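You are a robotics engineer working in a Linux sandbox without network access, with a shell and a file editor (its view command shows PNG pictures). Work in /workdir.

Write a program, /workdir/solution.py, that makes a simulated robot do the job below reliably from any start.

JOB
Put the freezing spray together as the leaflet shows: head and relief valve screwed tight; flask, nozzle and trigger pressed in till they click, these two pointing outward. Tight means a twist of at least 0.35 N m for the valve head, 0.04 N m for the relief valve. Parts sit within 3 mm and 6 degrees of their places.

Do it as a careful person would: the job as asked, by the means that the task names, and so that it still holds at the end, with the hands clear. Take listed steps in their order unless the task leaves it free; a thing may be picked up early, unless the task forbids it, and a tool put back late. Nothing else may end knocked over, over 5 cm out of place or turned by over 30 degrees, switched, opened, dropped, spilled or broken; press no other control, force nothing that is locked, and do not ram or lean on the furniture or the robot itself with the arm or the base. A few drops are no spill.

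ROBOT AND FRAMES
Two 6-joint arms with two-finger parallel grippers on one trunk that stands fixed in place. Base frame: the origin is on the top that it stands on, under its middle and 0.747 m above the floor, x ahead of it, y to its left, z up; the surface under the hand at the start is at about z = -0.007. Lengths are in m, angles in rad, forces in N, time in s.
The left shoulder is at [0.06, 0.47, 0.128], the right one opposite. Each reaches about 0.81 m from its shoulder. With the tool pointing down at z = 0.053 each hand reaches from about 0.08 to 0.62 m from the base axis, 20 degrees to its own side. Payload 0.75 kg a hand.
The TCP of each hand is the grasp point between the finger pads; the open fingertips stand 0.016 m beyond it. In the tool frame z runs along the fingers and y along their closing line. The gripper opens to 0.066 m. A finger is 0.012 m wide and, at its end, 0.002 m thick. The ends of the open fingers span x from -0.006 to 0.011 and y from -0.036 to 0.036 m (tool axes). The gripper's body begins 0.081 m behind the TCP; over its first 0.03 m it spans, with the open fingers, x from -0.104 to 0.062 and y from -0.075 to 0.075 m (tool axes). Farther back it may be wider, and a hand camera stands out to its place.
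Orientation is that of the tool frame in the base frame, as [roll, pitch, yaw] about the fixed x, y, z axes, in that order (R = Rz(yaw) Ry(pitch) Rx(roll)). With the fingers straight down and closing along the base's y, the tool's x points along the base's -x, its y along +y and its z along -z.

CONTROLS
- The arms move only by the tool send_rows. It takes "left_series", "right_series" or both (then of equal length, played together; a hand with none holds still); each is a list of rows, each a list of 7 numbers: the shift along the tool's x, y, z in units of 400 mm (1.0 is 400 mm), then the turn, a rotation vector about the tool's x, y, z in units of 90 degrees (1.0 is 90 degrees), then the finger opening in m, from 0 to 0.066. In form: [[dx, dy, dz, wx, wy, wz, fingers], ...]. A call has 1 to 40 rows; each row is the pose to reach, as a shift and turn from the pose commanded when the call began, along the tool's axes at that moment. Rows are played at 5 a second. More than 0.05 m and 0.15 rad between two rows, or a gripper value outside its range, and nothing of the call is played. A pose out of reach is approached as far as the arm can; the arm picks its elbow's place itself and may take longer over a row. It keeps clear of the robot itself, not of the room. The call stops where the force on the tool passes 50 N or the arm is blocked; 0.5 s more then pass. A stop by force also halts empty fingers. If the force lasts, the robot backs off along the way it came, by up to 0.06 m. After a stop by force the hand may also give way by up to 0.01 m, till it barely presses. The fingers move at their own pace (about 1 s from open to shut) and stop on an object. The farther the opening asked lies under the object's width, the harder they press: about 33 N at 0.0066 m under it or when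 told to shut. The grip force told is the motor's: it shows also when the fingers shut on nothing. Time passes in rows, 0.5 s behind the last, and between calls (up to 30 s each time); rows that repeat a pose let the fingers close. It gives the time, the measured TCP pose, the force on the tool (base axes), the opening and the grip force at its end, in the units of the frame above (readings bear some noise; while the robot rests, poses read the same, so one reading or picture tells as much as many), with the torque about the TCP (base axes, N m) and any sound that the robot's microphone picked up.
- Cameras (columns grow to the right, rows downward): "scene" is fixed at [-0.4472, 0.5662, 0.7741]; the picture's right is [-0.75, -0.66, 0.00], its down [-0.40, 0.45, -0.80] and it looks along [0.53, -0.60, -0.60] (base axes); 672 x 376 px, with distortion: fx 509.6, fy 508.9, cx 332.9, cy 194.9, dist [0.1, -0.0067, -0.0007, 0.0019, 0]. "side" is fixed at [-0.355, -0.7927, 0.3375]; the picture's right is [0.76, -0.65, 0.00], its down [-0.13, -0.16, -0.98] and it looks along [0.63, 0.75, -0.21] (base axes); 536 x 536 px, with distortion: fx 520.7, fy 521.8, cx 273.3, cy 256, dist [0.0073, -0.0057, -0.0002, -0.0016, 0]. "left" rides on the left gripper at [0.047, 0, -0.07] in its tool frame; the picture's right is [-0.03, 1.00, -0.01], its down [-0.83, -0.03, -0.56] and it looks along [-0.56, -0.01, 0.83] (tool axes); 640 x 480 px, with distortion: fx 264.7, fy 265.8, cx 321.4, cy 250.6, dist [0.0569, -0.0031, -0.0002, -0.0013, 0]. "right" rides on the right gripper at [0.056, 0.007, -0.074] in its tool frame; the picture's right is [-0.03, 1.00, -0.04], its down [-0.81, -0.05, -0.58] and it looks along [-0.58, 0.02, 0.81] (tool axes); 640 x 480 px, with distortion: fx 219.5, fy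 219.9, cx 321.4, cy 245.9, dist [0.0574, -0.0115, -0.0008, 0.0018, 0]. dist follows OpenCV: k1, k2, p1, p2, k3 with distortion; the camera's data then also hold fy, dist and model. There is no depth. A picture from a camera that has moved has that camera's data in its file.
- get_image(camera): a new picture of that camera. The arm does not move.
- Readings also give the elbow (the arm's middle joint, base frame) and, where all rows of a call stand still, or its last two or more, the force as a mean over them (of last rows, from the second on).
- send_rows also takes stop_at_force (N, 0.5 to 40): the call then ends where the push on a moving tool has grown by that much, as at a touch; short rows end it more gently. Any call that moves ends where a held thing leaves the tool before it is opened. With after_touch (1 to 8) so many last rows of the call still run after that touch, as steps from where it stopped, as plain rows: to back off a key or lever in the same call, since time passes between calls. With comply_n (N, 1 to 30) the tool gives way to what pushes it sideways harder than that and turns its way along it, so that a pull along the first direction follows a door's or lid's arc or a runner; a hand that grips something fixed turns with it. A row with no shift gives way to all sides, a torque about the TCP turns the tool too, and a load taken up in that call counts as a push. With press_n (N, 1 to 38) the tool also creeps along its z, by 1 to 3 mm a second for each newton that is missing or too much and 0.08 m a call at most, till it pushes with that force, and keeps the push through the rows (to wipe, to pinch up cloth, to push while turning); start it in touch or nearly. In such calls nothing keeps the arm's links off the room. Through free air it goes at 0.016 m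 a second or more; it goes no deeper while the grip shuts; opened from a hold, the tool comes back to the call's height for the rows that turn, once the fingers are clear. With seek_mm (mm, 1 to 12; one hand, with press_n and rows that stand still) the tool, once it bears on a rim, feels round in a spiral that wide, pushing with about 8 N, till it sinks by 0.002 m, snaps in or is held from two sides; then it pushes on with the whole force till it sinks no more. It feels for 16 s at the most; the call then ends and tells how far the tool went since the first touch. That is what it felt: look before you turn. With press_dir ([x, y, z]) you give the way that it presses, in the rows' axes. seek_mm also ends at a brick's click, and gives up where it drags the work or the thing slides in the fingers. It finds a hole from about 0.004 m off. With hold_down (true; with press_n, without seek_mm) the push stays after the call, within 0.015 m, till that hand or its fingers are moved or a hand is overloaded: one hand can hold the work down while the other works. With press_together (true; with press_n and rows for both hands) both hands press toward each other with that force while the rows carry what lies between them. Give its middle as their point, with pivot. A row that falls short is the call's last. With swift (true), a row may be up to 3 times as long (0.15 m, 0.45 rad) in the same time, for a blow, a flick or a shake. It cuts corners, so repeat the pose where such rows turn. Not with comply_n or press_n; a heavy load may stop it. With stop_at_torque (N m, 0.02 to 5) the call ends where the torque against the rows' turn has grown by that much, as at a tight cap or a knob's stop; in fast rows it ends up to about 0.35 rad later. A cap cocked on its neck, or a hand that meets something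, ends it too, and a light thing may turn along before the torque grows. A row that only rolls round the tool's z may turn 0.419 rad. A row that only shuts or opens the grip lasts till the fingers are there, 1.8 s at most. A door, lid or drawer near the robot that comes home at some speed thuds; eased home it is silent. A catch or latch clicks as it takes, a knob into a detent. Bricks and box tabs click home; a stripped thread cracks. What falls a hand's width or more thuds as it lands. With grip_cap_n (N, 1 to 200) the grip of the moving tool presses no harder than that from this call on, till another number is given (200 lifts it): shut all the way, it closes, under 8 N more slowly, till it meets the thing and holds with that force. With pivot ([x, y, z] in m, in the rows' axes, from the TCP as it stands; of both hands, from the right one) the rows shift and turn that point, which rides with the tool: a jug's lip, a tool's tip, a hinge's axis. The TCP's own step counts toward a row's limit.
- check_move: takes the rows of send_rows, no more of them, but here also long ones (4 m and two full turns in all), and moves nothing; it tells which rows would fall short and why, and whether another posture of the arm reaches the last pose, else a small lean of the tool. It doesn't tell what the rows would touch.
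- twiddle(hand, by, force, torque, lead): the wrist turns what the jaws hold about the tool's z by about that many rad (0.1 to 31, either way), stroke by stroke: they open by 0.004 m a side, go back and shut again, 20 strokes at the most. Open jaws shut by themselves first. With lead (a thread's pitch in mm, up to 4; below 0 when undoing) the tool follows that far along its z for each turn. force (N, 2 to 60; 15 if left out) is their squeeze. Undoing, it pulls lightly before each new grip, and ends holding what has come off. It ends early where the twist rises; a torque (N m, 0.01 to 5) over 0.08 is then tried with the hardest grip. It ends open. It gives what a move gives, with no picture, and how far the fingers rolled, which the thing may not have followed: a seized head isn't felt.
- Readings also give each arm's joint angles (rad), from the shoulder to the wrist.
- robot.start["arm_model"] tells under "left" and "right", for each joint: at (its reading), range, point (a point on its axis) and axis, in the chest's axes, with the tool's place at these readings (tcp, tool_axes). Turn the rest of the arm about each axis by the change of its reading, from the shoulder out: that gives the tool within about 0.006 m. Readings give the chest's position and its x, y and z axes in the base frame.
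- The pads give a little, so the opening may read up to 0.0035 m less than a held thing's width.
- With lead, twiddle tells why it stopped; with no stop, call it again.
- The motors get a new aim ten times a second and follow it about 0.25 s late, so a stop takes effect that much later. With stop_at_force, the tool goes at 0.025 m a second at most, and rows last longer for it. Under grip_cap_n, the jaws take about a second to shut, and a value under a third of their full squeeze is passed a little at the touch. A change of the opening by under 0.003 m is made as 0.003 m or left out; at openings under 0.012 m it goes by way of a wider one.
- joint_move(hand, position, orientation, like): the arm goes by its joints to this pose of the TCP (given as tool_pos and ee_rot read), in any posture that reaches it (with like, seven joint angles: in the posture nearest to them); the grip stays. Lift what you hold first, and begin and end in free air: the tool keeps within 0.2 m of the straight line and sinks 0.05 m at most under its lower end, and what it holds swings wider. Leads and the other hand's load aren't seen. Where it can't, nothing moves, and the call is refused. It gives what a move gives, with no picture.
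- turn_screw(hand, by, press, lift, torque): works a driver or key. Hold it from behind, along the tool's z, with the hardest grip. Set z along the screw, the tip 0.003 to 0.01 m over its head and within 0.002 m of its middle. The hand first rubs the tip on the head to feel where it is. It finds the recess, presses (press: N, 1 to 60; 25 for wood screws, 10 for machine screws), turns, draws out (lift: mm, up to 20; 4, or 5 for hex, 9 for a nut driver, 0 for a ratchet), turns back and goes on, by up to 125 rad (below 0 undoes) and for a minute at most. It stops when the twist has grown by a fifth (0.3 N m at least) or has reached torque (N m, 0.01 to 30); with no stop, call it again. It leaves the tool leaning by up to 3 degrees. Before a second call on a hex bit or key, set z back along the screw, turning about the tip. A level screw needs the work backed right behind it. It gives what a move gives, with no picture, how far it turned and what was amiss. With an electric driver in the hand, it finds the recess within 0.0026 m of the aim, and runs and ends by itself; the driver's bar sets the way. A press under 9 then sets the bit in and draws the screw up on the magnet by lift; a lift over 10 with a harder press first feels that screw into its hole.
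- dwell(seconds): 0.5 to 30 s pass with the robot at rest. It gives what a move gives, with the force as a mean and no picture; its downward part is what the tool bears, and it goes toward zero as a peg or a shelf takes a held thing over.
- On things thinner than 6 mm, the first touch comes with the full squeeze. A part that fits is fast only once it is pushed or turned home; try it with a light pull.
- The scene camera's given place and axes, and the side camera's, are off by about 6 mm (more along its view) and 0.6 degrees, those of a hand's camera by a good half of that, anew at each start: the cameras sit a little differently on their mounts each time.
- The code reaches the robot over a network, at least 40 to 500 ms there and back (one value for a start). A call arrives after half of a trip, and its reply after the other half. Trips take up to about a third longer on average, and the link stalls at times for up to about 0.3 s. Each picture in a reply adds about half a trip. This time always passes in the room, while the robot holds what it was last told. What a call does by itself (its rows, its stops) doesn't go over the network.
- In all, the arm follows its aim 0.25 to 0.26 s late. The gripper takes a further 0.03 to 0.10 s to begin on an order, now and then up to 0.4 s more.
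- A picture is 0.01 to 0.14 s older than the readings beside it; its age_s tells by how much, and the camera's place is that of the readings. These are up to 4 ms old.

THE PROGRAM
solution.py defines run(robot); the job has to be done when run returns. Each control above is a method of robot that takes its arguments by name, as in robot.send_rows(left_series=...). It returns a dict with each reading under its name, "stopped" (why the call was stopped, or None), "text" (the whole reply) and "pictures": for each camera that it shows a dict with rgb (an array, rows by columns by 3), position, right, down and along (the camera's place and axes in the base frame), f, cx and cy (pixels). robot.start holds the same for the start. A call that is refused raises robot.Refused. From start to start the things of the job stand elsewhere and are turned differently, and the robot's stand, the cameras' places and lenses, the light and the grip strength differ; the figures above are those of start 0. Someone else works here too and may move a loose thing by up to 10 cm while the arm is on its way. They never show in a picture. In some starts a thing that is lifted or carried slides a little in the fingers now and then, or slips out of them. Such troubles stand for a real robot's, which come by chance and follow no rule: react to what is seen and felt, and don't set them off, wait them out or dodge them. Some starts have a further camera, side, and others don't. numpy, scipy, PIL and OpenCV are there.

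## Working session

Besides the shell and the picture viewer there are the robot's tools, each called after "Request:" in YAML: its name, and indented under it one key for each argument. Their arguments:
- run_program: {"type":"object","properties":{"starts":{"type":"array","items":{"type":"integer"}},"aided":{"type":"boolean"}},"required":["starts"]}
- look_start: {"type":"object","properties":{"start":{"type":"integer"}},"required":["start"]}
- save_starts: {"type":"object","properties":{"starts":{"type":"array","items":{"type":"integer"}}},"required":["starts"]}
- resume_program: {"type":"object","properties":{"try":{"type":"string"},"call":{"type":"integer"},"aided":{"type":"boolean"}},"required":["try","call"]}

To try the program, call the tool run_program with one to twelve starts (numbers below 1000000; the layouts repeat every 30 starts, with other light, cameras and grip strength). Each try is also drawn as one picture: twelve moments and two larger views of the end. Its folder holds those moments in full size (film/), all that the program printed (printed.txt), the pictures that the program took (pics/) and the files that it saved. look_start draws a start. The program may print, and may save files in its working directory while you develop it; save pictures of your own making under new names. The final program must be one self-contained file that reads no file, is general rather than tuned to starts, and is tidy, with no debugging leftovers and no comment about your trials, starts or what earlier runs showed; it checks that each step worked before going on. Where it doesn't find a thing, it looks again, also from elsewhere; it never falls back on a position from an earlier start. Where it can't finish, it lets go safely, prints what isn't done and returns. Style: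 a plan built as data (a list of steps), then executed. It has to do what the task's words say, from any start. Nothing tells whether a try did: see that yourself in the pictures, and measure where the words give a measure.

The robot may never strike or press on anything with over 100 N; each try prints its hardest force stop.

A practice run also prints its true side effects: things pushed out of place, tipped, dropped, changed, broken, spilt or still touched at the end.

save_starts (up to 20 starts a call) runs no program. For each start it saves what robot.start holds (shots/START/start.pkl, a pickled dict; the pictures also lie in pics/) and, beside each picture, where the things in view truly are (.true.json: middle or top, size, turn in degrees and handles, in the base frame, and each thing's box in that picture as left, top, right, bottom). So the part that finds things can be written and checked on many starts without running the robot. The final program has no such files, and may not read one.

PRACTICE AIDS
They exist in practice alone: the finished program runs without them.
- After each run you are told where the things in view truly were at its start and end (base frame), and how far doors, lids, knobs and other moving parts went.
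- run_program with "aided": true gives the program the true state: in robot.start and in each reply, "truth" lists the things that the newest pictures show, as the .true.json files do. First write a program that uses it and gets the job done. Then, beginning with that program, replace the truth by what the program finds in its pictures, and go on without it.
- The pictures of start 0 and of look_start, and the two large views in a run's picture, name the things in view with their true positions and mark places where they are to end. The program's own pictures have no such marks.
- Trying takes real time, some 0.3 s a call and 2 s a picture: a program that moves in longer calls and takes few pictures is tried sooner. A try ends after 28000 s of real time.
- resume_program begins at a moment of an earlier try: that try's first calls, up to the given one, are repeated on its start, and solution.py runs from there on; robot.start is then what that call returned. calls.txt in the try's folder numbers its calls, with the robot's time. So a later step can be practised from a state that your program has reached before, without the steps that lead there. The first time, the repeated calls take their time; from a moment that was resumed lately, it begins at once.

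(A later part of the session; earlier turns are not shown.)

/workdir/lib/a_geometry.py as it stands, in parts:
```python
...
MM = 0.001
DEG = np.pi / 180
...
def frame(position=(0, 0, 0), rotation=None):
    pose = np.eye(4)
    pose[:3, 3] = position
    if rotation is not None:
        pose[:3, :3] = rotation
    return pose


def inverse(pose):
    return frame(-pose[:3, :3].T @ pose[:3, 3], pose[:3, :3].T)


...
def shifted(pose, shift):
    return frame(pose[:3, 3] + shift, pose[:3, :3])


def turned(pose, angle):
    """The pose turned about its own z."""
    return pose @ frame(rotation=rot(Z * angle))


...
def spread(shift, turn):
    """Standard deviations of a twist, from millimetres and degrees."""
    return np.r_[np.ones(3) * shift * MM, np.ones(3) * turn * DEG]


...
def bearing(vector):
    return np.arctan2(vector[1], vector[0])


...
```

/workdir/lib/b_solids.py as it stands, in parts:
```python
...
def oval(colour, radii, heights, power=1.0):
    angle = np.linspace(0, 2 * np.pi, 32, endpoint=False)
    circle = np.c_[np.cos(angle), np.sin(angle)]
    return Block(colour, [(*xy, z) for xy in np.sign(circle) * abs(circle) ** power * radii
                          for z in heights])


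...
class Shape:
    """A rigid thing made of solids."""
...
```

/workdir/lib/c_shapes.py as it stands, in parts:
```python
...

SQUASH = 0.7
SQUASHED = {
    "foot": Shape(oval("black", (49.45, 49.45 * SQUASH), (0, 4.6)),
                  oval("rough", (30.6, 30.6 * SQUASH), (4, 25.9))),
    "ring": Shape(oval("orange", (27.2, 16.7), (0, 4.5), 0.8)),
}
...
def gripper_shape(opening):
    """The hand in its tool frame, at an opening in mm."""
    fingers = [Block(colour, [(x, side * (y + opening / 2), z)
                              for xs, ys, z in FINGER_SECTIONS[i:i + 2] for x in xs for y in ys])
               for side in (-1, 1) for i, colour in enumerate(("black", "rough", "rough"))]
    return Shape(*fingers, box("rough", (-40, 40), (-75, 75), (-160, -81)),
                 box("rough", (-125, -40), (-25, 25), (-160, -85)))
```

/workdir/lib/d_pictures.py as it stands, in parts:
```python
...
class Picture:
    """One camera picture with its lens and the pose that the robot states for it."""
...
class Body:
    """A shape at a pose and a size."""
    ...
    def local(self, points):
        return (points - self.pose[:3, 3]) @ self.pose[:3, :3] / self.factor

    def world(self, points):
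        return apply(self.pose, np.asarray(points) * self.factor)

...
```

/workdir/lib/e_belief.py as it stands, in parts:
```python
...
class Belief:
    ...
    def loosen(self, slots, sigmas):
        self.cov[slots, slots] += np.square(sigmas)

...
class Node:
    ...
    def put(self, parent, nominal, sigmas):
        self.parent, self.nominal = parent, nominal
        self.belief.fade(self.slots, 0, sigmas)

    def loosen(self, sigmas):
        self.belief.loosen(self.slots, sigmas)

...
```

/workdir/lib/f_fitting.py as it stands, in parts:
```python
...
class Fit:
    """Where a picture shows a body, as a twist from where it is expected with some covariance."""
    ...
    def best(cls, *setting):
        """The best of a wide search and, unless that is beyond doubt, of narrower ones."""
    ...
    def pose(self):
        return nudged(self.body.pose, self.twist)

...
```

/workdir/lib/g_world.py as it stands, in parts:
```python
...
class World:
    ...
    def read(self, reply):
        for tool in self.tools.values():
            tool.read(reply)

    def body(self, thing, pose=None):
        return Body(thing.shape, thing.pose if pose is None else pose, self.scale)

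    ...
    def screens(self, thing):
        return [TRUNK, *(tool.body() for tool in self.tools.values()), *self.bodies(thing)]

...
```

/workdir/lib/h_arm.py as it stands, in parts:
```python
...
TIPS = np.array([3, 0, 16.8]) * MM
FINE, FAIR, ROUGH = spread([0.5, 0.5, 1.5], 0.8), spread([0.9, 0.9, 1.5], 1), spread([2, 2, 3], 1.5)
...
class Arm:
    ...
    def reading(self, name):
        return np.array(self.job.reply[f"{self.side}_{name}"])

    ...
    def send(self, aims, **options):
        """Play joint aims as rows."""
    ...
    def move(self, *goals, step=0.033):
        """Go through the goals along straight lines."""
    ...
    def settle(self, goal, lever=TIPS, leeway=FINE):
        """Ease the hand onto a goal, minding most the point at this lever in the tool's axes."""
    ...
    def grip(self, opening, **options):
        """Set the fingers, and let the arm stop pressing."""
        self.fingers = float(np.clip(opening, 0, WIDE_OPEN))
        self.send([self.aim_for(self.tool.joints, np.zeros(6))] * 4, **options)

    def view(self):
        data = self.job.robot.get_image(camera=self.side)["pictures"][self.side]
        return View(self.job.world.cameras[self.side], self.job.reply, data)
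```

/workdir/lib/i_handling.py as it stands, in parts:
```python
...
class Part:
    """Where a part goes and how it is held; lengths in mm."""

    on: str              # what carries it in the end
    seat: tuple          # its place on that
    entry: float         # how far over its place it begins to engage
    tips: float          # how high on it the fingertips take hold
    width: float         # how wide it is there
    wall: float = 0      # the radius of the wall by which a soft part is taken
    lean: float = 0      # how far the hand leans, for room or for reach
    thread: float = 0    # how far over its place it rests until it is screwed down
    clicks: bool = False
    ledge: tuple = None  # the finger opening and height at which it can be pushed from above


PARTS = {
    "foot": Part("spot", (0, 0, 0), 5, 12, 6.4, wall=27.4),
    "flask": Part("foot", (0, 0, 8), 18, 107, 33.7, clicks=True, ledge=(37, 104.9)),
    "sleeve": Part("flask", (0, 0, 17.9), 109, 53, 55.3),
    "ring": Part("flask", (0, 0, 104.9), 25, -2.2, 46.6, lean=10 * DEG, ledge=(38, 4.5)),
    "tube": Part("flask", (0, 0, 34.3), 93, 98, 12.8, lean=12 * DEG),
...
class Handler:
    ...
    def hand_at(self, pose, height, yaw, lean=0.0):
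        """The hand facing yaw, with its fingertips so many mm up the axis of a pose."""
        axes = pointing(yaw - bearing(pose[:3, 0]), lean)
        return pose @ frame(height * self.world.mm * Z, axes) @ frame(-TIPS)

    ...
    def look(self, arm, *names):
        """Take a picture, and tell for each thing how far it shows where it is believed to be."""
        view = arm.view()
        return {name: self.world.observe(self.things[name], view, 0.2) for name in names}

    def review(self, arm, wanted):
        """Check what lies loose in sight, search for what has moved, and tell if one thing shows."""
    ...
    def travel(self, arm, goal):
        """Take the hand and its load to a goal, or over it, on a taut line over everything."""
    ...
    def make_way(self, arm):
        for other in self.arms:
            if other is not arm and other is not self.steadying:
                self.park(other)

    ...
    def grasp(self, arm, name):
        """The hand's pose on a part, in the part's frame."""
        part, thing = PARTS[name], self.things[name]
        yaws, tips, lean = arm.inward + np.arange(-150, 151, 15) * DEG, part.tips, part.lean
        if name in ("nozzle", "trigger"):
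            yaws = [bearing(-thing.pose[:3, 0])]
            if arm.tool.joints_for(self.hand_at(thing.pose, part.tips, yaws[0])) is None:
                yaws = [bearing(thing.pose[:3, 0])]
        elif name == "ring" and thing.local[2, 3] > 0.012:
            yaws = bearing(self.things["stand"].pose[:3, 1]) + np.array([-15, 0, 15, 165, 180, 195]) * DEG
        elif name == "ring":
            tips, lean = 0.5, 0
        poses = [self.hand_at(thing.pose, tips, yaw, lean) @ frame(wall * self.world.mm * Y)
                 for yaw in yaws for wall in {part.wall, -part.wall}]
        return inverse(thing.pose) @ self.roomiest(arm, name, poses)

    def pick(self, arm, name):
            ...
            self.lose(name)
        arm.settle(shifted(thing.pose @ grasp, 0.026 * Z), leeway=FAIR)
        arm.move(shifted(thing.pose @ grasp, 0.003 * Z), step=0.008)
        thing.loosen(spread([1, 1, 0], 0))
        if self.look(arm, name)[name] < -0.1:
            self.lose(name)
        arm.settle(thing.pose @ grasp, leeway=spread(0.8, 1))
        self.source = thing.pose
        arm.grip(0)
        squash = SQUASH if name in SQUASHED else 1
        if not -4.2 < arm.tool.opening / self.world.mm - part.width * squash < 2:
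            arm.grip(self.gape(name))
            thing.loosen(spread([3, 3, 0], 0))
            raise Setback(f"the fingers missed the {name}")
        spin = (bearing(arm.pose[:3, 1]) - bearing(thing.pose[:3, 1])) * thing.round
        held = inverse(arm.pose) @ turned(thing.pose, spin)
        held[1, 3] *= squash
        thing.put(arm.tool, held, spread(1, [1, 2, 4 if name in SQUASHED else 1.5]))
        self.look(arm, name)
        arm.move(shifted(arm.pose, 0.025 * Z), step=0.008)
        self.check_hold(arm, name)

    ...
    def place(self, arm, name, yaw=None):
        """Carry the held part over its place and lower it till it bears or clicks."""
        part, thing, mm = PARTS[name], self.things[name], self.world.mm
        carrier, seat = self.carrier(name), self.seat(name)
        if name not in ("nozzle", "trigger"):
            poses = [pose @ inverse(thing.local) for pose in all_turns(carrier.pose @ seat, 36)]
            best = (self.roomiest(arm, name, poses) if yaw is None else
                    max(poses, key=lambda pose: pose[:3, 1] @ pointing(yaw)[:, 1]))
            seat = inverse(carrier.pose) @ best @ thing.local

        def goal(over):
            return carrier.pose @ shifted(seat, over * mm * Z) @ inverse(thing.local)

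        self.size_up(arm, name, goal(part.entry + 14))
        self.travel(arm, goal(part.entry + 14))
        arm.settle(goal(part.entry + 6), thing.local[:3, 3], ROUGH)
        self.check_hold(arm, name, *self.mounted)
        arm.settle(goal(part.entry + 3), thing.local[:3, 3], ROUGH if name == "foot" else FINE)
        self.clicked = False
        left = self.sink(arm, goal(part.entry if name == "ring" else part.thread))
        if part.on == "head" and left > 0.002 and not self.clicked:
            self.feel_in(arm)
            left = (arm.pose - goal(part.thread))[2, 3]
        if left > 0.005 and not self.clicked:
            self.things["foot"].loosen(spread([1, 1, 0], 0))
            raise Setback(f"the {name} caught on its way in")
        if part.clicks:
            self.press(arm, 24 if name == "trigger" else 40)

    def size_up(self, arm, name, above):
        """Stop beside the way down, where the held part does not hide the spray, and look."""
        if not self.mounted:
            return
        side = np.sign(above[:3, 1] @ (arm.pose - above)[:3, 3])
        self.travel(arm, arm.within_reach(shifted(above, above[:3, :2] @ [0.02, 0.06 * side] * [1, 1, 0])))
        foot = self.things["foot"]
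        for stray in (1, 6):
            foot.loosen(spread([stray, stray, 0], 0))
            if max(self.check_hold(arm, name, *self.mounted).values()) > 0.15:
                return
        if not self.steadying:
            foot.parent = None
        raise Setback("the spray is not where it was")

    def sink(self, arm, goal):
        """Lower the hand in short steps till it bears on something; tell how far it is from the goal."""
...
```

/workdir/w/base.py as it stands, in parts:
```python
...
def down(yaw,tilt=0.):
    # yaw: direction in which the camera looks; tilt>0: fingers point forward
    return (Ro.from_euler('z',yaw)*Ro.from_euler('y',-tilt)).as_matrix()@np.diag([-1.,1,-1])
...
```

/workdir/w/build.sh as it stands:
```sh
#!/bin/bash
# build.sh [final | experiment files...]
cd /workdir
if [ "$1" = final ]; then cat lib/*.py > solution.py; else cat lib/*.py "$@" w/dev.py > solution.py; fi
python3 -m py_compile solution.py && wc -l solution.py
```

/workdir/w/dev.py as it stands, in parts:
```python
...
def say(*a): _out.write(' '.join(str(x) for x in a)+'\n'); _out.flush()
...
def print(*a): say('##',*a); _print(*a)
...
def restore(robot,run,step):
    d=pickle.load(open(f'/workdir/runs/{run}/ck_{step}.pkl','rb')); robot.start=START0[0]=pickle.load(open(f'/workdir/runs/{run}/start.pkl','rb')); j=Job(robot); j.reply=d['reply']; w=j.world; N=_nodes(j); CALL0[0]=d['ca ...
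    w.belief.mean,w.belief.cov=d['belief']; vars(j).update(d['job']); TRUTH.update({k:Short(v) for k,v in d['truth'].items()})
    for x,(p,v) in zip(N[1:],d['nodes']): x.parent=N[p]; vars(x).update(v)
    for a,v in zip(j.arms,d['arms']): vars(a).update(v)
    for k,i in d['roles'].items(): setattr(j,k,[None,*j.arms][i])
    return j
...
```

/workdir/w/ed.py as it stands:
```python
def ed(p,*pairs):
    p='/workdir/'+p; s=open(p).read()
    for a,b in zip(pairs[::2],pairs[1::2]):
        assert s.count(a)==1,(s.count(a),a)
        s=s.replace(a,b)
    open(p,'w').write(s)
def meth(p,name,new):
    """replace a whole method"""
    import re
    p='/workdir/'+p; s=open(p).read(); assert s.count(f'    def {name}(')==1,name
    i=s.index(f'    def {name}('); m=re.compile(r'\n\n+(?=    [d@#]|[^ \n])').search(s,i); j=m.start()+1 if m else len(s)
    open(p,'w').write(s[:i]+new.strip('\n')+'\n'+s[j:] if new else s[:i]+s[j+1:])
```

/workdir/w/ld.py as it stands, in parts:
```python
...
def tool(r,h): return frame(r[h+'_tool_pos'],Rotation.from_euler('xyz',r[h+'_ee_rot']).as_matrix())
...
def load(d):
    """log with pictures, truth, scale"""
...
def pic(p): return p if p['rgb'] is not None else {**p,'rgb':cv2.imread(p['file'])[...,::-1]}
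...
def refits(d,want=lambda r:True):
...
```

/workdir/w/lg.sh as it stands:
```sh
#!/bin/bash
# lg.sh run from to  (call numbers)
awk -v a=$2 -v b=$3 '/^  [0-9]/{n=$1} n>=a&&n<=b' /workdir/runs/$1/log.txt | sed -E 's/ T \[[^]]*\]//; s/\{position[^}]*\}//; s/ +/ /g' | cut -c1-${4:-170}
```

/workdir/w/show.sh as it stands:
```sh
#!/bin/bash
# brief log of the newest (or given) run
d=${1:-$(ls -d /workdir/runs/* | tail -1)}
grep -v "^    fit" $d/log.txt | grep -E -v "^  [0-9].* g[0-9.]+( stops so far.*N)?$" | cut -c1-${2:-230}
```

```bash
cd /workdir && for s in 1 7; do w/show.sh runs/035_start$s 150 | sed -n '12,32p'; done; cat > w/x1.py <<'E'

def run(robot):
    j=restore(robot,'033_start0',4); a=j.worker; r=j.things['ring']; mm=j.world.mm; j.make_way(a); SQUASHED.pop('ring')
    yaw=bearing(j.things['stand'].pose[:3,1])
    def over(g):
        j.travel(a,shifted(r.pose@g,.03*Z)); j.review(a,'ring'); a.settle(shifted(r.pose@g,.015*Z)); a.move(shifted(r.pose@g,.003*Z),step=.008); a.settle(r.pose@g,leeway=spread(.7,1)); j.look(a,'ring')
    def rep(t):
        r.loosen(spread(3,[6,6,0])); m=j.look(a,'ring')['ring']; l=inverse(a.pose)@r.pose; say('REP',t,f'{m:.2f}',(l[:3,3]-TIPS)*1000,l[:2,2]/DEG,a.tool.opening,a.reading('gripper_force'))
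    def slow(o,n):
        for x in np.linspace(a.fingers,o,n+1)[1:]: a.fingers=x; a.send([a.aim])
    a.grip(.018)
    for i,(side,o,tips) in enumerate([(1,0,-1),(-1,0,-1),(1,0,1),(-1,.0015,-1),(1,.0015,1),(-1,.0025,0)]):
        over(inverse(r.pose)@j.hand_at(r.pose,tips,yaw+np.pi/2,0)@frame(side*20.4*mm*Y)); rep(f'{side} {o} {tips} before')
        p=a.pose; a.grip(o); a.move(shifted(a.pose,.003*Z)); rep('held')
        slow(.0095,3 if i%2 else 1); a.grip(.018); rep('after')
        r.put(j.world.table,frame(r.local[:3,3]),spread([1,1,1],0))
    a.move(shifted(a.pose,.03*Z)); a.grip(.062)
    over(inverse(r.pose)@j.hand_at(r.pose,-2.5,yaw,0)); a.grip(.037); a.view(); a.move(shifted(a.pose,.03*Z),step=.008); a.view()
    for o in(.031,.024,.016,.010,0): a.grip(o); a.view()
E
w/build.sh w/x1.py
```

```text
== 1 set_foot call 21 real 84 k 0.969
in hand foot swing 0 [  1.8 -18.7   0.3] [ 1.2 -0.9] op -1.9
sink left -1.1 False
== 2 mount flask call 50 real 141 k 0.971
in hand flask swing -0 [ 0.1  0.1 -0.6] [ 0.6 -0.3] op -0.7
  88 t137.4  {left: 2} [116.1   3.  127. ] F [1.1, -12.6, 15.2] T [0.59, 0.14, -0.01] op32.0 g32.8 heard: snap
sink left -0.2 True
true flask[0.  0.  0.2]y-2t0
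== 3 mount sleeve call 94 real 196 k 0.972
in hand sleeve swing 15 [0.8 0.1 0.6] [0.3 0.2] op -1.3
sink left -2.8 False
true sleeve[ 0.4 -0.9 -0.4]y114t0
== 4 mount ring call 145 real 268 k 0.973
in hand ring swing -99 [-0.  -0.1 -1.1] [-13.7   0.3] op -14.6
sink left 5.0 False
true ring[ 4.4 34.6 23.6]y110t0
## Setback (lay the seal ring round the neck): the ring caught on its way in
== None recover call 180 real 493 k 0.972
  183 t255.0  {right: 6} [120.7   4.6 166.6] F [0.6, -2.6, -10.5] T [0.37, 0.41, -0.04] op31.0 g32.8 heard: thud, thud
== 4 mount ring call 183 real 515 k 0.972
true ring[19.  64.9 26.6]y66t0
== 1 set_foot call 21 real 84 k 0.928
in hand foot swing 0 [ 1.1 18.1  0.4] [ 1.5 -0. ] op -1.7
sink left -0.3 False
== 2 mount flask call 48 real 142 k 0.931
in hand flask swing 0 [-0.   0.  -0.9] [0.8 0.5] op -0.4
sink left 0.9 False
  89 t149.1  {right: 3} [ 92.  -41.3 118.2] F [0.1, 3.5, 14.6] T [-0.29, -0.14, -0.01] op31.0 g33.1 heard: snap
true flask[ 0.   0.  -0.5]y44t0
== 3 mount sleeve call 95 real 206 k 0.932
in hand sleeve swing -0 [ 0.3 -0.1 -0.1] [0.3 0.2] op -0.8
sink left -1.3 False
true sleeve[-0.9  1.1  0.2]y-41t0
== 4 mount ring call 151 real 288 k 0.933
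true ring[ 84.  -75.  -91.4]y-94t0
## Setback (lay the seal ring round the neck): the fingers missed the ring
== None recover call 164 real 311 k 0.933
== 4 mount ring call 168 real 315 k 0.933
in hand ring swing -103 [ 0.5  0.1 -3.4] [-15.8  -0.1] op -12.8
true ring[ 93.6 -16.2  40.6]y-101t0
## Setback (lay the seal ring round the neck): the ring does not show in the fingers
== None recover call 191 real 383 k 0.934
1988 solution.py
```

Request:
resume_program:
  try: "033_start0"
  call: 110
  aided: true

```text
start 0: the program ran to its end; ended at 383 s after 191 calls; force stops 0; side effects: none; picture: runs/036_start0/film.png
truly, at the start (base frame, m): spray foot middle [0.134, -0.01, 0.006], turned -97.0 degrees; insulating sleeve middle [0.205, 0.312, 0.031], turned -121.0 degrees; seal ring middle [0.104, -0.141, 0.011]; dip tube middle [0.171, -0.178, 0.057], turned -103.0 degrees; spray flask middle [0.213, 0.189, 0.056], turned -133.0 degrees; valve head middle [0.148, 0.131, 0.018], turned -88.0 degrees; relief valve middle [0.07, -0.227, 0.017], turned -145.0 degrees; spray nozzle middle [0.074, -0.296, 0.041], turned -100.0 degrees; spray trigger middle [0.15, -0.296, 0.037], turned 80.0 degrees; drying beads tub middle [0.449, -0.695, 0.038], turned -134.0 degrees; spray parts stand middle [0.123, -0.22, 0.045], turned -100.0 degrees
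truly, at the end (base frame, m): spray foot middle [0.134, -0.008, 0.006], turned -97.0 degrees; insulating sleeve middle [0.134, -0.009, 0.056], turned -62.0 degrees; seal ring middle [0.075, -0.102, 0.003]; dip tube middle [0.165, -0.16, 0.057], turned -102.0 degrees; spray flask middle [0.134, -0.008, 0.065], turned -136.0 degrees; valve head middle [0.148, 0.131, 0.018], turned -88.0 degrees; relief valve middle [0.065, -0.211, 0.017], turned -144.0 degrees; spray nozzle middle [0.07, -0.28, 0.041], turned -99.0 degrees; spray trigger middle [0.146, -0.278, 0.037], turned 81.0 degrees; spray parts stand middle [0.118, -0.203, 0.045], turned -99.0 degrees; leaflet middle [0.443, 0.026, 0.123], turned -84.0 degrees
192 calls, 319 s, cpu 8 s
```

```bash
cd /workdir && grep REP runs/036_start0/log.txt; w/lg.sh 036_start0 120 175 | grep -v fit;  python3 - <<'E'
import cv2,glob,numpy as np
F=sorted(glob.glob('/workdir/runs/036_start0/pics/*right.png')); print(len(F)); F=[f for i,f in enumerate(F) if i%4][:18]
T=[cv2.resize(cv2.imread(f)[::-1,::-1][190:370,200:440],None,fx=1.3,fy=1.3,interpolation=cv2.INTER_CUBIC) for f in F]
cv2.imwrite('/workdir/w/a.png',np.vstack([np.hstack(T[i:i+6]) for i in(0,6,12)]))
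E
```

```text
REP 1 0 -1 before 0.48 [ -0.1 -20.1   0.1] [-0.  -0.4] 0.0176 0.0
REP held 0.26 [  2.5 -16.5   2.7] [ 6.9 -4.4] 0.0 30.3
REP after 0.48 [  0.5 -19.6   1. ] [ 1.9 -0.9] 0.018 0.1
REP -1 0 -1 before 0.49 [ 0.4 20.7  1.4] [1.2 0.7] 0.018 0.2
REP held 0.29 [-0.  15.9 -3.1] [  4.1 -18.4] 0.0 30.4
REP after 0.15 [-5.4 20.4  0.1] [ 4.9 11.2] 0.0176 0.0
REP 1 0 1 before 0.47 [  0.  -20.5   2. ] [ 0.9 -0.3] 0.0176 0.0
REP held 0.39 [ -1.6 -19.5   1.5] [9.7 4.4] 0.0 30.3
REP after 0.41 [ -8.7 -11.4   2.1] [-3.2 -0.1] 0.0176 0.0
REP -1 0.0015 -1 before -0.29 [ 0.  20.5  0.1] [0.1 0. ] 0.0176 0.1
REP held 0.42 [-11.   42.7   6.9] [-9.9 21.5] 0.0012 0.1
REP after 0.43 [-11.6  43.5   7.8] [-10.1  21.1] 0.018 0.0
REP 1 0.0015 1 before 0.47 [  0.2 -20.1   5.8] [-10.8  22. ] 0.018 0.0
REP held 0.45 [ -1.8 -19.8   6.9] [-11.   22.2] 0.002 0.1
REP after 0.47 [ -2.2 -20.3   6.4] [-10.   22.4] 0.0176 0.1
REP -1 0.0025 0 before 0.44 [ 5.3 19.8 12.3] [-12.3  21.4] 0.0176 0.0
REP held 0.42 [ 3.6 20.2 13.9] [-12.1  21.3] 0.0016 0.0
REP after 0.43 [ 3.8 19.2 13.3] [-11.8  21.9] 0.018 0.0
 120 t185.1 {right: 2} [ 92.2 -147.6 40.2] F [0.3, 0.1, -7.2] op17.6 g0.1
 121 t186.2 {right: 2} [ 92.7 -147.6 40.4] F [-0.4, -7.5, -1.2] op17.6 g0.1
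 122 t187.6 {right: 4} [ 93.2 -147.9 30. ] F [1.6, 2.5, 7.1] op17.6 g0.0
 123 t188.6 {right: 2} [ 92.4 -147.7 26.3] F [0.4, -6.5, 4.0] op17.6 g0.1
 124 t189.7 {right: 2} [ 93.5 -147.7 26.2] F [-0.1, -0.4, -1.7] op17.6 g0.0
REP 1 0 -1 before 0.48 [ -0.1 -20.1 0.1] [-0. -0.4] 0.0176 0.0
 127 t191.6 {right: 4} [ 93.5 -147.5 26.2] F [-0.1, 7.1, 1.1] op0.0 g30.1
 128 t192.8 {right: 3} [ 93.1 -147.9 26.9] F [-0.2, -0.7, -10.2] op0.0 g30.3
REP held 0.26 [ 2.5 -16.5 2.7] [ 6.9 -4.4] 0.0 30.3
 130 t195.4 {right: 1} [ 93.8 -148.6 26.8] F [1.3, 0.8, 0.6] op10.0 g0.0
 131 t196.8 {right: 4} [ 93.4 -148.3 26.6] F [0.5, 9.9, 1.0] op18.0 g0.1
REP after 0.48 [ 0.5 -19.6 1. ] [ 1.9 -0.9] 0.018 0.1
 133 t198.8 {right: 5} [ 93.3 -149.7 52.1] F [1.4, 0.0, -10.0] op18.0 g0.1
 134 t200.6 {right: 6} [ 129.3 -154.3 107.7] F [-0.3, 1.3, -9.8] op18.0 g0.1
 136 t203.0 {right: 6} [ 131.9 -154.8 40.5] F [-1.4, 1.7, 7.4] op18.0 g0.0
 137 t204.1 {right: 2} [ 132.1 -155.1 40.3] F [-1.7, -0.2, -2.0] op18.0 g0.1
 138 t205.1 {right: 2} [ 132.1 -155.1 40.3] F [-0.1, 0.0, -1.4] op18.0 g0.1
 139 t206.1 {right: 2} [ 132.1 -155.1 40.3] F [1.1, 1.1, -1.2] op18.0 g0.0
 140 t207.1 {right: 2} [ 132.1 -155.1 40.3] F [0.5, 0.5, -0.7] op18.0 g0.0
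 141 t208.2 {right: 2} [ 131.2 -155.4 40.6] F [0.7, 5.5, -1.1] op18.0 g0.0
 142 t209.6 {right: 4} [ 130.7 -155.5 28.2] F [1.3, -0.6, 6.3] op18.0 g0.1
 143 t210.6 {right: 2} [ 130.9 -155.7 27.5] F [-3.5, -11.1, 8.3] op18.0 g0.1
 144 t211.6 {right: 2} [ 132. -155.2 27.2] F [-3.2, -10.0, 8.9] op18.0 g0.0
 145 t212.7 {right: 2} [ 132. -155.1 27.3] F [-3.6, -7.9, 13.5] op18.0 g0.0
 146 t213.7 {right: 2} [ 132. -155.1 27.3] F [-2.9, -8.4, 12.1] op18.0 g0.0
 147 t214.7 {right: 2} [ 132. -155.1 27.3] F [-3.4, -4.8, 14.7] op18.0 g0.1
 148 t215.7 {right: 2} [ 132. -155.1 27.3] F [-1.1, -6.1, 14.5] op18.0 g0.0
 149 t216.8 {right: 2} [ 132. -155.1 27.3] F [-1.4, -6.4, 14.2] op18.0 g0.1
 150 t217.8 {right: 2} [ 132. -155.1 27.3] F [-4.1, -13.6, 14.3] op18.0 g0.2
REP -1 0 -1 before 0.49 [ 0.4 20.7 1.4] [1.2 0.7] 0.018 0.2
 153 t219.8 {right: 4} [ 132. -155. 27.3] F [-0.3, 2.3, 11.6] op0.0 g30.6
 154 t221.0 {right: 3} [ 131.8 -155.6 27.8] F [0.2, -0.5, -4.9] op0.0 g30.4
REP held 0.29 [-0. 15.9 -3.1] [ 4.1 -18.4] 0.0 30.4
 156 t223.5 {right: 1} [ 132.2 -156. 27.8] F [-1.1, -3.7, -1.1] op2.8 g0.9
 157 t224.3 {right: 1} [ 132.2 -156. 27.9] F [-0.4, -3.2, -0.8] op5.2 g0.1
 158 t225.3 {right: 1} [ 132.2 -156.1 27.9] F [0.6, -4.4, -1.4] op9.6 g0.0
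 159 t226.8 {right: 4} [ 131.5 -155.4 27.6] F [-1.9, -7.6, 3.6] op17.6 g0.0
REP after 0.15 [-5.4 20.4 0.1] [ 4.9 11.2] 0.0176 0.0
 161 t229.8 {right: 10} [ 129.1 -155.6 106.8] F [1.3, 1.0, -9.2] op17.6 g0.0
 162 t231.6 {right: 6} [ 92.1 -145.1 51.5] F [1.6, 1.8, 6.5] op17.6 g0.1
 164 t233.3 {right: 3} [ 89.8 -147.7 36.5] F [1.0, 2.3, 6.3] op17.6 g0.0
 165 t234.3 {right: 2} [ 89.3 -149.1 36.9] F [0.5, 2.1, -6.7] op17.6 g0.0
 166 t235.4 {right: 2} [ 89.9 -148.7 37.1] F [1.8, 8.1, -4.7] op17.6 g0.0
 167 t236.4 {right: 2} [ 90.2 -147.9 39.1] F [1.2, 8.7, -7.2] op17.6 g0.1
 168 t237.4 {right: 2} [ 90.3 -148.3 40.7] F [1.2, 8.5, -6.9] op17.6 g0.1
 169 t238.5 {right: 2} [ 90.3 -148.3 40.7] F [0.4, 8.1, -7.5] op17.6 g0.1
 170 t239.5 {right: 2} [ 90.7 -147.8 42.8] F [1.5, 11.5, -4.7] op17.6 g0.0
 171 t240.9 {right: 4} [ 91.1 -147.6 30.6] F [-1.2, -0.2, 5.4] op17.6 g0.0
 172 t241.9 {right: 2} [ 90.8 -147.4 28.9] F [1.9, -1.4, 5.4] op17.6 g0.1
 173 t243.0 {right: 2} [ 90.9 -147.1 28.7] F [-0.9, 0.8, 6.3] op17.6 g0.0
 174 t244.0 {right: 2} [ 90.9 -147.8 27.8] F [-1.4, -2.6, 3.9] op17.6 g0.0
REP 1 0 1 before 0.47 [ 0. -20.5 2. ] [ 0.9 -0.3] 0.0176 0.0
39
```

View /workdir/w/a.png

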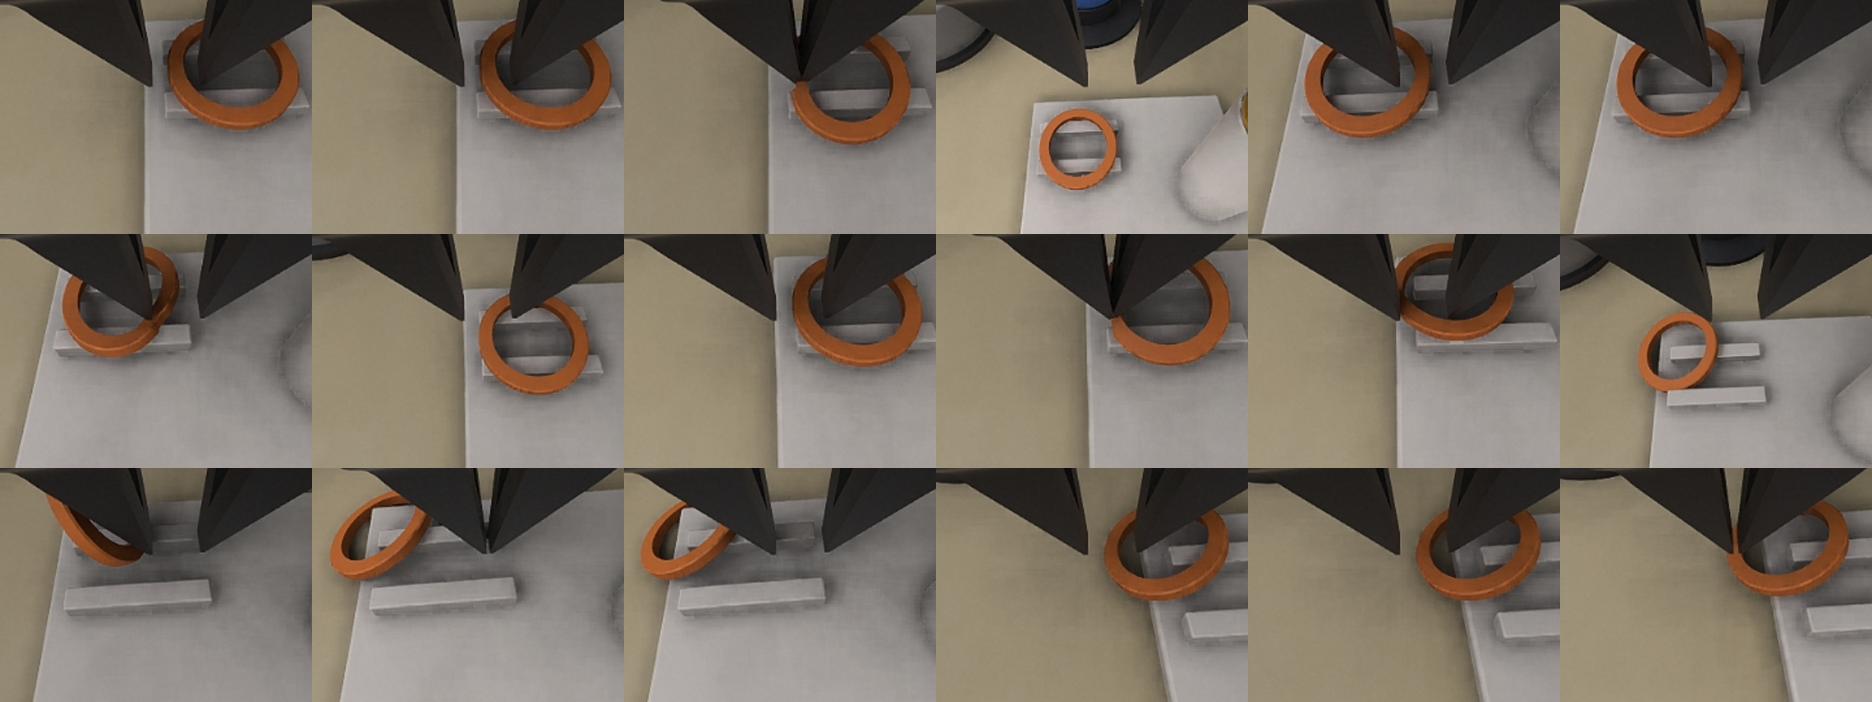

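```bash
cd /workdir && cat > w/x1.py <<'E'

def run(robot):
    j=restore(robot,'033_start0',4); a=j.worker; r=j.things['ring']; mm=j.world.mm; j.make_way(a); SQUASHED.pop('ring')
    yaw=bearing(j.things['stand'].pose[:3,1])
    def over(g):
        j.travel(a,shifted(r.pose@g,.03*Z)); j.review(a,'ring'); a.settle(shifted(r.pose@g,.015*Z),leeway=FAIR); a.move(shifted(r.pose@g,.002*Z),step=.008); a.settle(r.pose@g,leeway=spread(.8,1))
    def rep(t):
        r.loosen(spread(3,[6,6,0])); m=j.look(a,'ring')['ring']; l=inverse(a.pose)@r.pose; say('REP',t,f'{m:.2f}',(l[:3,3]-TIPS)*1000,l[:2,2]/DEG,a.tool.opening,a.reading('gripper_force'))
    def slow(o,n):
        for x in np.linspace(a.fingers,o,n+1)[1:]: a.fingers=x; a.send([a.aim])
    def shake():
        p=a.pose; a.move(shifted(p,.03*Z),step=.008); a.view(); q=shifted(p,.15*Z); a.move(q,shifted(turned(q,-1.2),-.1*Y),q,shifted(p,.03*Z)); a.view(); return p
    for o in(.037,.040):
        over(inverse(r.pose)@j.hand_at(r.pose,-2.5,yaw,0)); rep(f'across {o}'); a.grip(o); p=shake()
        if o<.038:
            for x in(.030,.022): a.grip(x); a.view()
            a.grip(o); a.view()
        a.move(shifted(p,.002*Z),step=.008); a.view(); a.grip(.062); rep('after')
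    a.move(shifted(a.pose,.03*Z)); a.grip(.018)
    for o in(.003,.002):
        over(inverse(r.pose)@j.hand_at(r.pose,-1,yaw+np.pi/2,0)@frame(20.4*mm*Y)); rep(f'wall {o}')
        a.grip(.009); a.grip(o); p=shake(); a.move(shifted(p,.002*Z),step=.008); rep('held'); a.grip(.018); rep('after')
E
w/build.sh w/x1.py
```

```text
1991 solution.py
```

Request:
resume_program:
  try: "033_start0"
  call: 110

```text
start 0: the program ran to its end; ended at 303 s after 95 calls; force stops 0; side effects: w cryo tube is still touched; picture: runs/037_start0/film.png
truly, at the start (base frame, m): spray foot middle [0.134, -0.01, 0.006], turned -97.0 degrees; insulating sleeve middle [0.205, 0.312, 0.031], turned -121.0 degrees; seal ring middle [0.104, -0.141, 0.011]; dip tube middle [0.171, -0.178, 0.057], turned -103.0 degrees; spray flask middle [0.213, 0.189, 0.056], turned -133.0 degrees; valve head middle [0.148, 0.131, 0.018], turned -88.0 degrees; relief valve middle [0.07, -0.227, 0.017], turned -145.0 degrees; spray nozzle middle [0.074, -0.296, 0.041], turned -100.0 degrees; spray trigger middle [0.15, -0.296, 0.037], turned 80.0 degrees; drying beads tub middle [0.449, -0.695, 0.038], turned -134.0 degrees; spray parts stand middle [0.123, -0.22, 0.045], turned -100.0 degrees
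truly, at the end (base frame, m): spray foot middle [0.134, -0.01, 0.006], turned -97.0 degrees; insulating sleeve middle [0.134, -0.011, 0.056], turned -62.0 degrees; seal ring middle [0.109, -0.151, 0.011]; dip tube middle [0.17, -0.184, 0.057], turned -104.0 degrees; spray flask middle [0.134, -0.01, 0.065], turned -135.0 degrees; valve head middle [0.148, 0.131, 0.018], turned -88.0 degrees; relief valve middle [0.07, -0.235, 0.017], turned -144.0 degrees; spray nozzle middle [0.075, -0.304, 0.041], turned -99.0 degrees; spray trigger middle [0.15, -0.304, 0.037], turned 81.0 degrees; spray parts stand middle [0.122, -0.228, 0.045], turned -99.0 degrees; leaflet middle [0.443, 0.026, 0.123], turned -84.0 degrees
96 calls, 189 s, cpu 5 s
```

```bash
cd /workdir && grep REP runs/037_start0/log.txt; grep -o "op.*" runs/037_start0/log.txt | uniq | tr '\n' ' ';  python3 - <<'E'
import cv2,glob,numpy as np
F=sorted(glob.glob('/workdir/runs/037_start0/pics/*right.png')); print(len(F))
T=[cv2.resize(cv2.imread(f)[::-1,::-1][180:370,220:420],None,fx=1.1,fy=1.1,interpolation=cv2.INTER_CUBIC) for f in F]
while len(T)%9: T.append(0*T[0])
cv2.imwrite('/workdir/w/a.png',np.vstack([np.hstack(T[i:i+9]) for i in range(0,len(T),9)]))
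E
```

```text
REP across 0.037 0.47 [ 0.2  0.5 -2.5] [-0.4 -0.5] 0.066 0.1
REP after 0.07 [-1.6  7.4  1.4] [-25.6   0.6] 0.062 0.1
REP across 0.04 0.48 [ 1.3  1.4 -4.4] [-2.7 -1. ] 0.0624 0.2
REP after 0.46 [-4.1 -0.4 -0. ] [ 1.7 -1. ] 0.0624 0.0
REP wall 0.003 0.47 [  0.8 -19.8  -1. ] [-0.4 -0.8] 0.0176 0.1
REP held 0.42 [ -1. -18.   2.] [ 7.4 -9.1] 0.0028 1.0
REP after 0.48 [ -0.3 -18.8   2. ] [ 2.3 -2.2] 0.018 0.1
REP wall 0.002 0.49 [  1.7 -19.7   2.8] [-1.5  0. ] 0.018 0.1
REP held 0.39 [  1.  -17.5   4.7] [ 4.8 -5.9] 0.0024 2.1
REP after 0.49 [  1.4 -21.4   3.5] [-0.5  0.4] 0.0184 0.0
op65.6 g0.2 op66.0 g0.0 op66.0 g0.1 op66.0 g0.0 op66.0 g0.3 op66.0 g0.1 op66.0 g0.0 op66.0 g0.1 op36.8 g0.0 op36.8 g0.2 op30.0 g0.4 op20.0 g0.4 op37.2 g0.3 op37.2 g0.1 op62.0 g0.1 op62.4 g0.0 op62.4 g0.1 op62.4 g0.0 op62.4 g0.2 op62.4 g0.0 op62.4 g0.1 op62.4 g0.2 op40.0 g0.1 op40.0 g0.6 op62.4 g0.0 op17.6 g0.0 op17.6 g0.1 op9.2 g0.0 op2.8 g1.5 op2.8 g0.5 op2.8 g1.0 op18.0 g0.1 op18.0 g0.0 op18.0 g0.1 op18.0 g0.0 op18.0 g0.1 op18.0 g0.0 op18.0 g0.1 op18.0 g0.0 op18.0 g0.1 op9.6 g0.0 op2.4 g2.7 op2.4 g2.4 op2.4 g1.8 op2.4 g2.1 op18.4 g0.0 27
```

View /workdir/w/a.png

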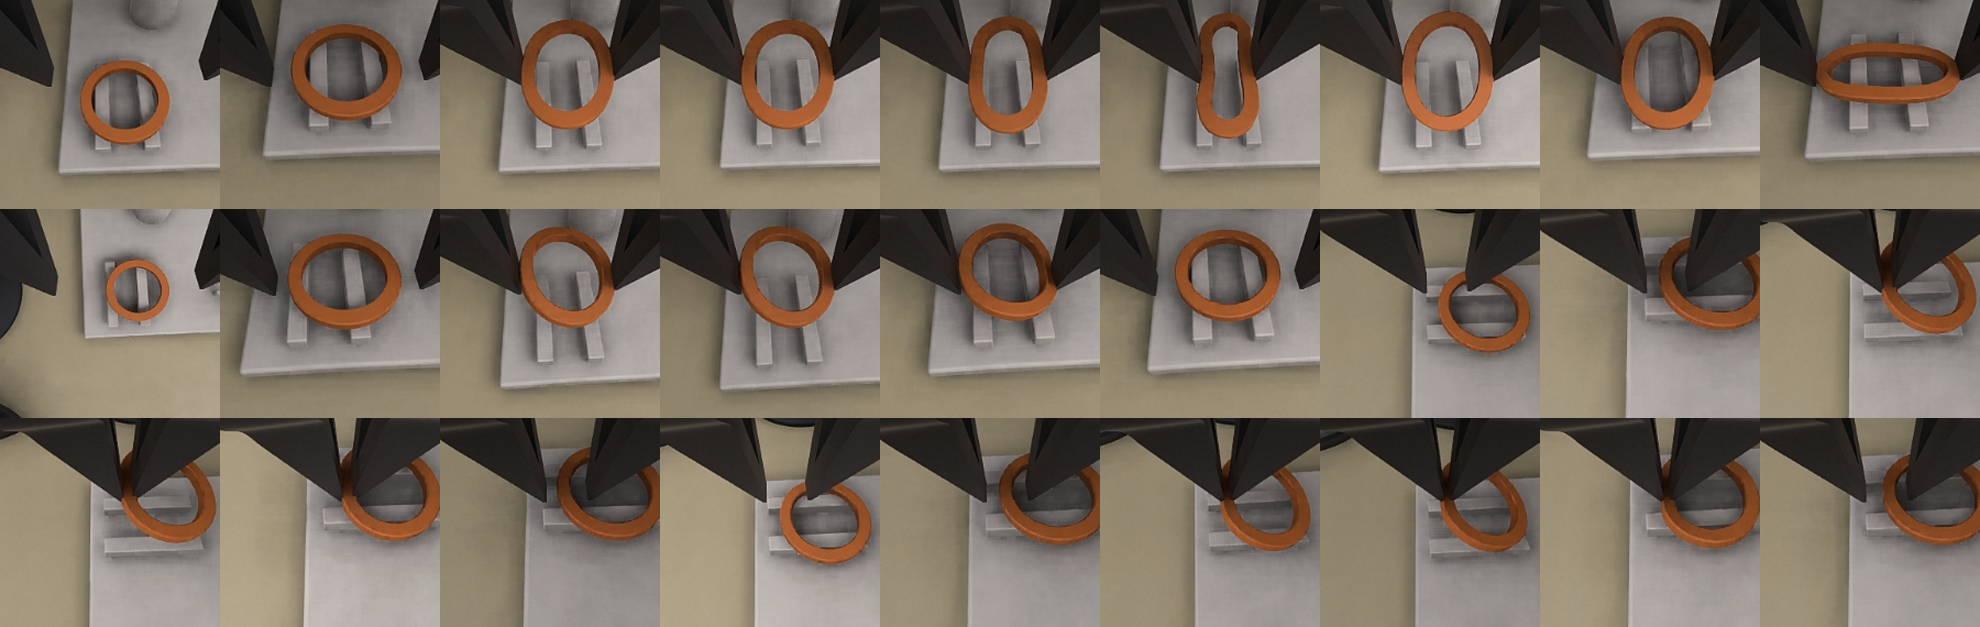

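```bash
cd /workdir && export OMP_NUM_THREADS=1 OPENBLAS_NUM_THREADS=1 && cat > w/t1.py <<'E'
exec(open('/workdir/w/ld.py').read())
tl=[]
def trial(f,shape):
    hand=f.screens[2].pose
    p=turned(f.pose,bearing(hand[:3,1])-bearing(f.pose[:3,1]))
    return Fit.best(f.picture,f.camera,Body(shape,p,f.body.factor/MM),f.screens,np.diag(spread(1.5,4)**2))
L=load('runs/037_start0')[0]; N=[i for i,r in enumerate(L) if r['call']=='get_image']
for ref,n,o in((1,3,36.8),(10,12,40)):
  r,f=[x for x in refits('runs/037_start0',lambda r:r['n']==N[ref])][0]
  f.picture=Picture(pic(L[N[n]]['pictures']['right']),r['cast']); f.screens[2].shape=gripper_shape(o)
  for a,b,p in product((25,26,27),(o/2+.2,o/2+.7),(.92,1)):
    g=trial(f,Shape(oval('orange',(a,b),(0,4.5),p))); print(a,b,p,round(g.support,2),g.twist/spread(1,1))
E
python3 w/t1.py
```

```text
25 18.599999999999998 0.92 0.98 [-2.48  0.19  2.99 -4.32 -1.37 -3.96]
25 18.599999999999998 1 0.78 [-2.81  0.25  3.46 -2.7  -2.09 -2.42]
25 19.099999999999998 0.92 1.0 [-1.7  -0.01  1.49 -4.87 -3.22 -3.99]
25 19.099999999999998 1 0.83 [-2.25 -0.04  2.46 -2.94 -3.34 -2.9 ]
26 18.599999999999998 0.92 0.97 [-1.95  0.05  2.72 -3.35  1.95 -3.98]
26 18.599999999999998 1 0.81 [-2.44  0.16  3.47 -2.47  1.65 -2.9 ]
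26 19.099999999999998 0.92 0.99 [-1.26 -0.07  1.43 -4.23  0.79 -3.79]
26 19.099999999999998 1 0.93 [-2.36  0.22  3.26 -3.34  1.79 -3.44]
27 18.599999999999998 0.92 0.97 [-1.58 -0.04  2.69 -2.59  5.02 -4.01]
27 18.599999999999998 1 0.79 [-2.08  0.19  3.45 -2.48  4.82 -2.87]
27 19.099999999999998 0.92 0.99 [-0.83 -0.22  1.33 -3.23  3.93 -3.8 ]
27 19.099999999999998 1 0.93 [-1.87  0.02  3.03 -2.34  4.59 -3.62]
25 20.2 0.92 0.94 [ 2.89 -1.54 -0.66  8.43 -2.81  2.06]
25 20.2 1 0.87 [ 1.93 -1.17  0.74  6.74 -2.32  3.89]
25 20.7 0.92 0.93 [ 3.61 -1.77 -1.74  9.43 -3.53  0.75]
25 20.7 1 0.92 [ 2.45 -1.41 -0.17  8.52 -3.34  2.27]
26 20.2 0.92 0.92 [ 3.3  -1.61 -0.85  8.06  0.31  1.33]
26 20.2 1 0.89 [ 2.33 -1.21  0.61  6.14  0.94  3.44]
26 20.7 0.92 0.96 [ 4.05 -1.85 -2.07  9.16 -0.72  0.07]
26 20.7 1 0.93 [ 3.02 -1.47 -0.55  7.76 -0.29  1.94]
27 20.2 0.92 0.9 [ 3.77 -1.68 -1.13  7.7   2.88  0.97]
27 20.2 1 0.88 [ 2.74 -1.25  0.47  6.19  3.59  2.53]
27 20.7 0.92 0.94 [ 4.46 -1.96 -2.3   9.08  1.86 -0.39]
27 20.7 1 0.92 [ 3.48 -1.57 -0.81  7.69  2.36  1.22]
```

```bash
cd /workdir && export OMP_NUM_THREADS=1 OPENBLAS_NUM_THREADS=1 && cat > /tmp/e.py <<'E'
exec(open('/workdir/w/ed.py').read())
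ed('lib/c_shapes.py','SQUASH = 0.7\n','','49.45 * SQUASH','34.6','30.6 * SQUASH','21.4','(27.2, 16.7), (0, 4.5), 0.8','(25.5, 19.8), (0, 4.5), 0.94')
ed('lib/i_handling.py','''    wall: float = 0 ''','''    squash: float = 1    # the share of that width which a soft part keeps in the fingers
    wall: float = 0 ''','6.4, wall=27.4','6.4, squash=0.7, wall=27.4','25, -2.2, 46.6, lean','23, -2.5, 46.6, squash=0.82, lean',
'''        arm.grip(0)
        squash = SQUASH if name in SQUASHED else 1
        if not -4.2 < arm.tool.opening / self.world.mm - part.width * squash < 2:''','''        width = part.width * part.squash * self.world.mm
        arm.grip(width if name == "ring" else 0)
        if not -0.004 < arm.tool.opening - width < 0.002:''','held[1, 3] *= squash','held[1, 3] *= part.squash',
'''        left = self.sink(arm, goal(part.entry if name == "ring" else part.thread))
''','''        if name == "ring":
            self.unsquash(arm, goal(part.entry))
            return
        left = self.sink(arm, goal(part.thread))
''','''    def size_up(''','''    def unsquash(self, arm, rim):
        """Let the ring go round on top of the neck, and follow it down."""
        arm.settle(rim, leeway=FAIR)
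        for slack in (-3, 1.5):
            arm.grip((PARTS["ring"].width + slack) * self.world.mm)
        arm.move(shifted(rim, -0.013 * Z), step=0.004)

    def size_up(''')
E
python3 /tmp/e.py; w/build.sh
```

```text
1979 solution.py
```

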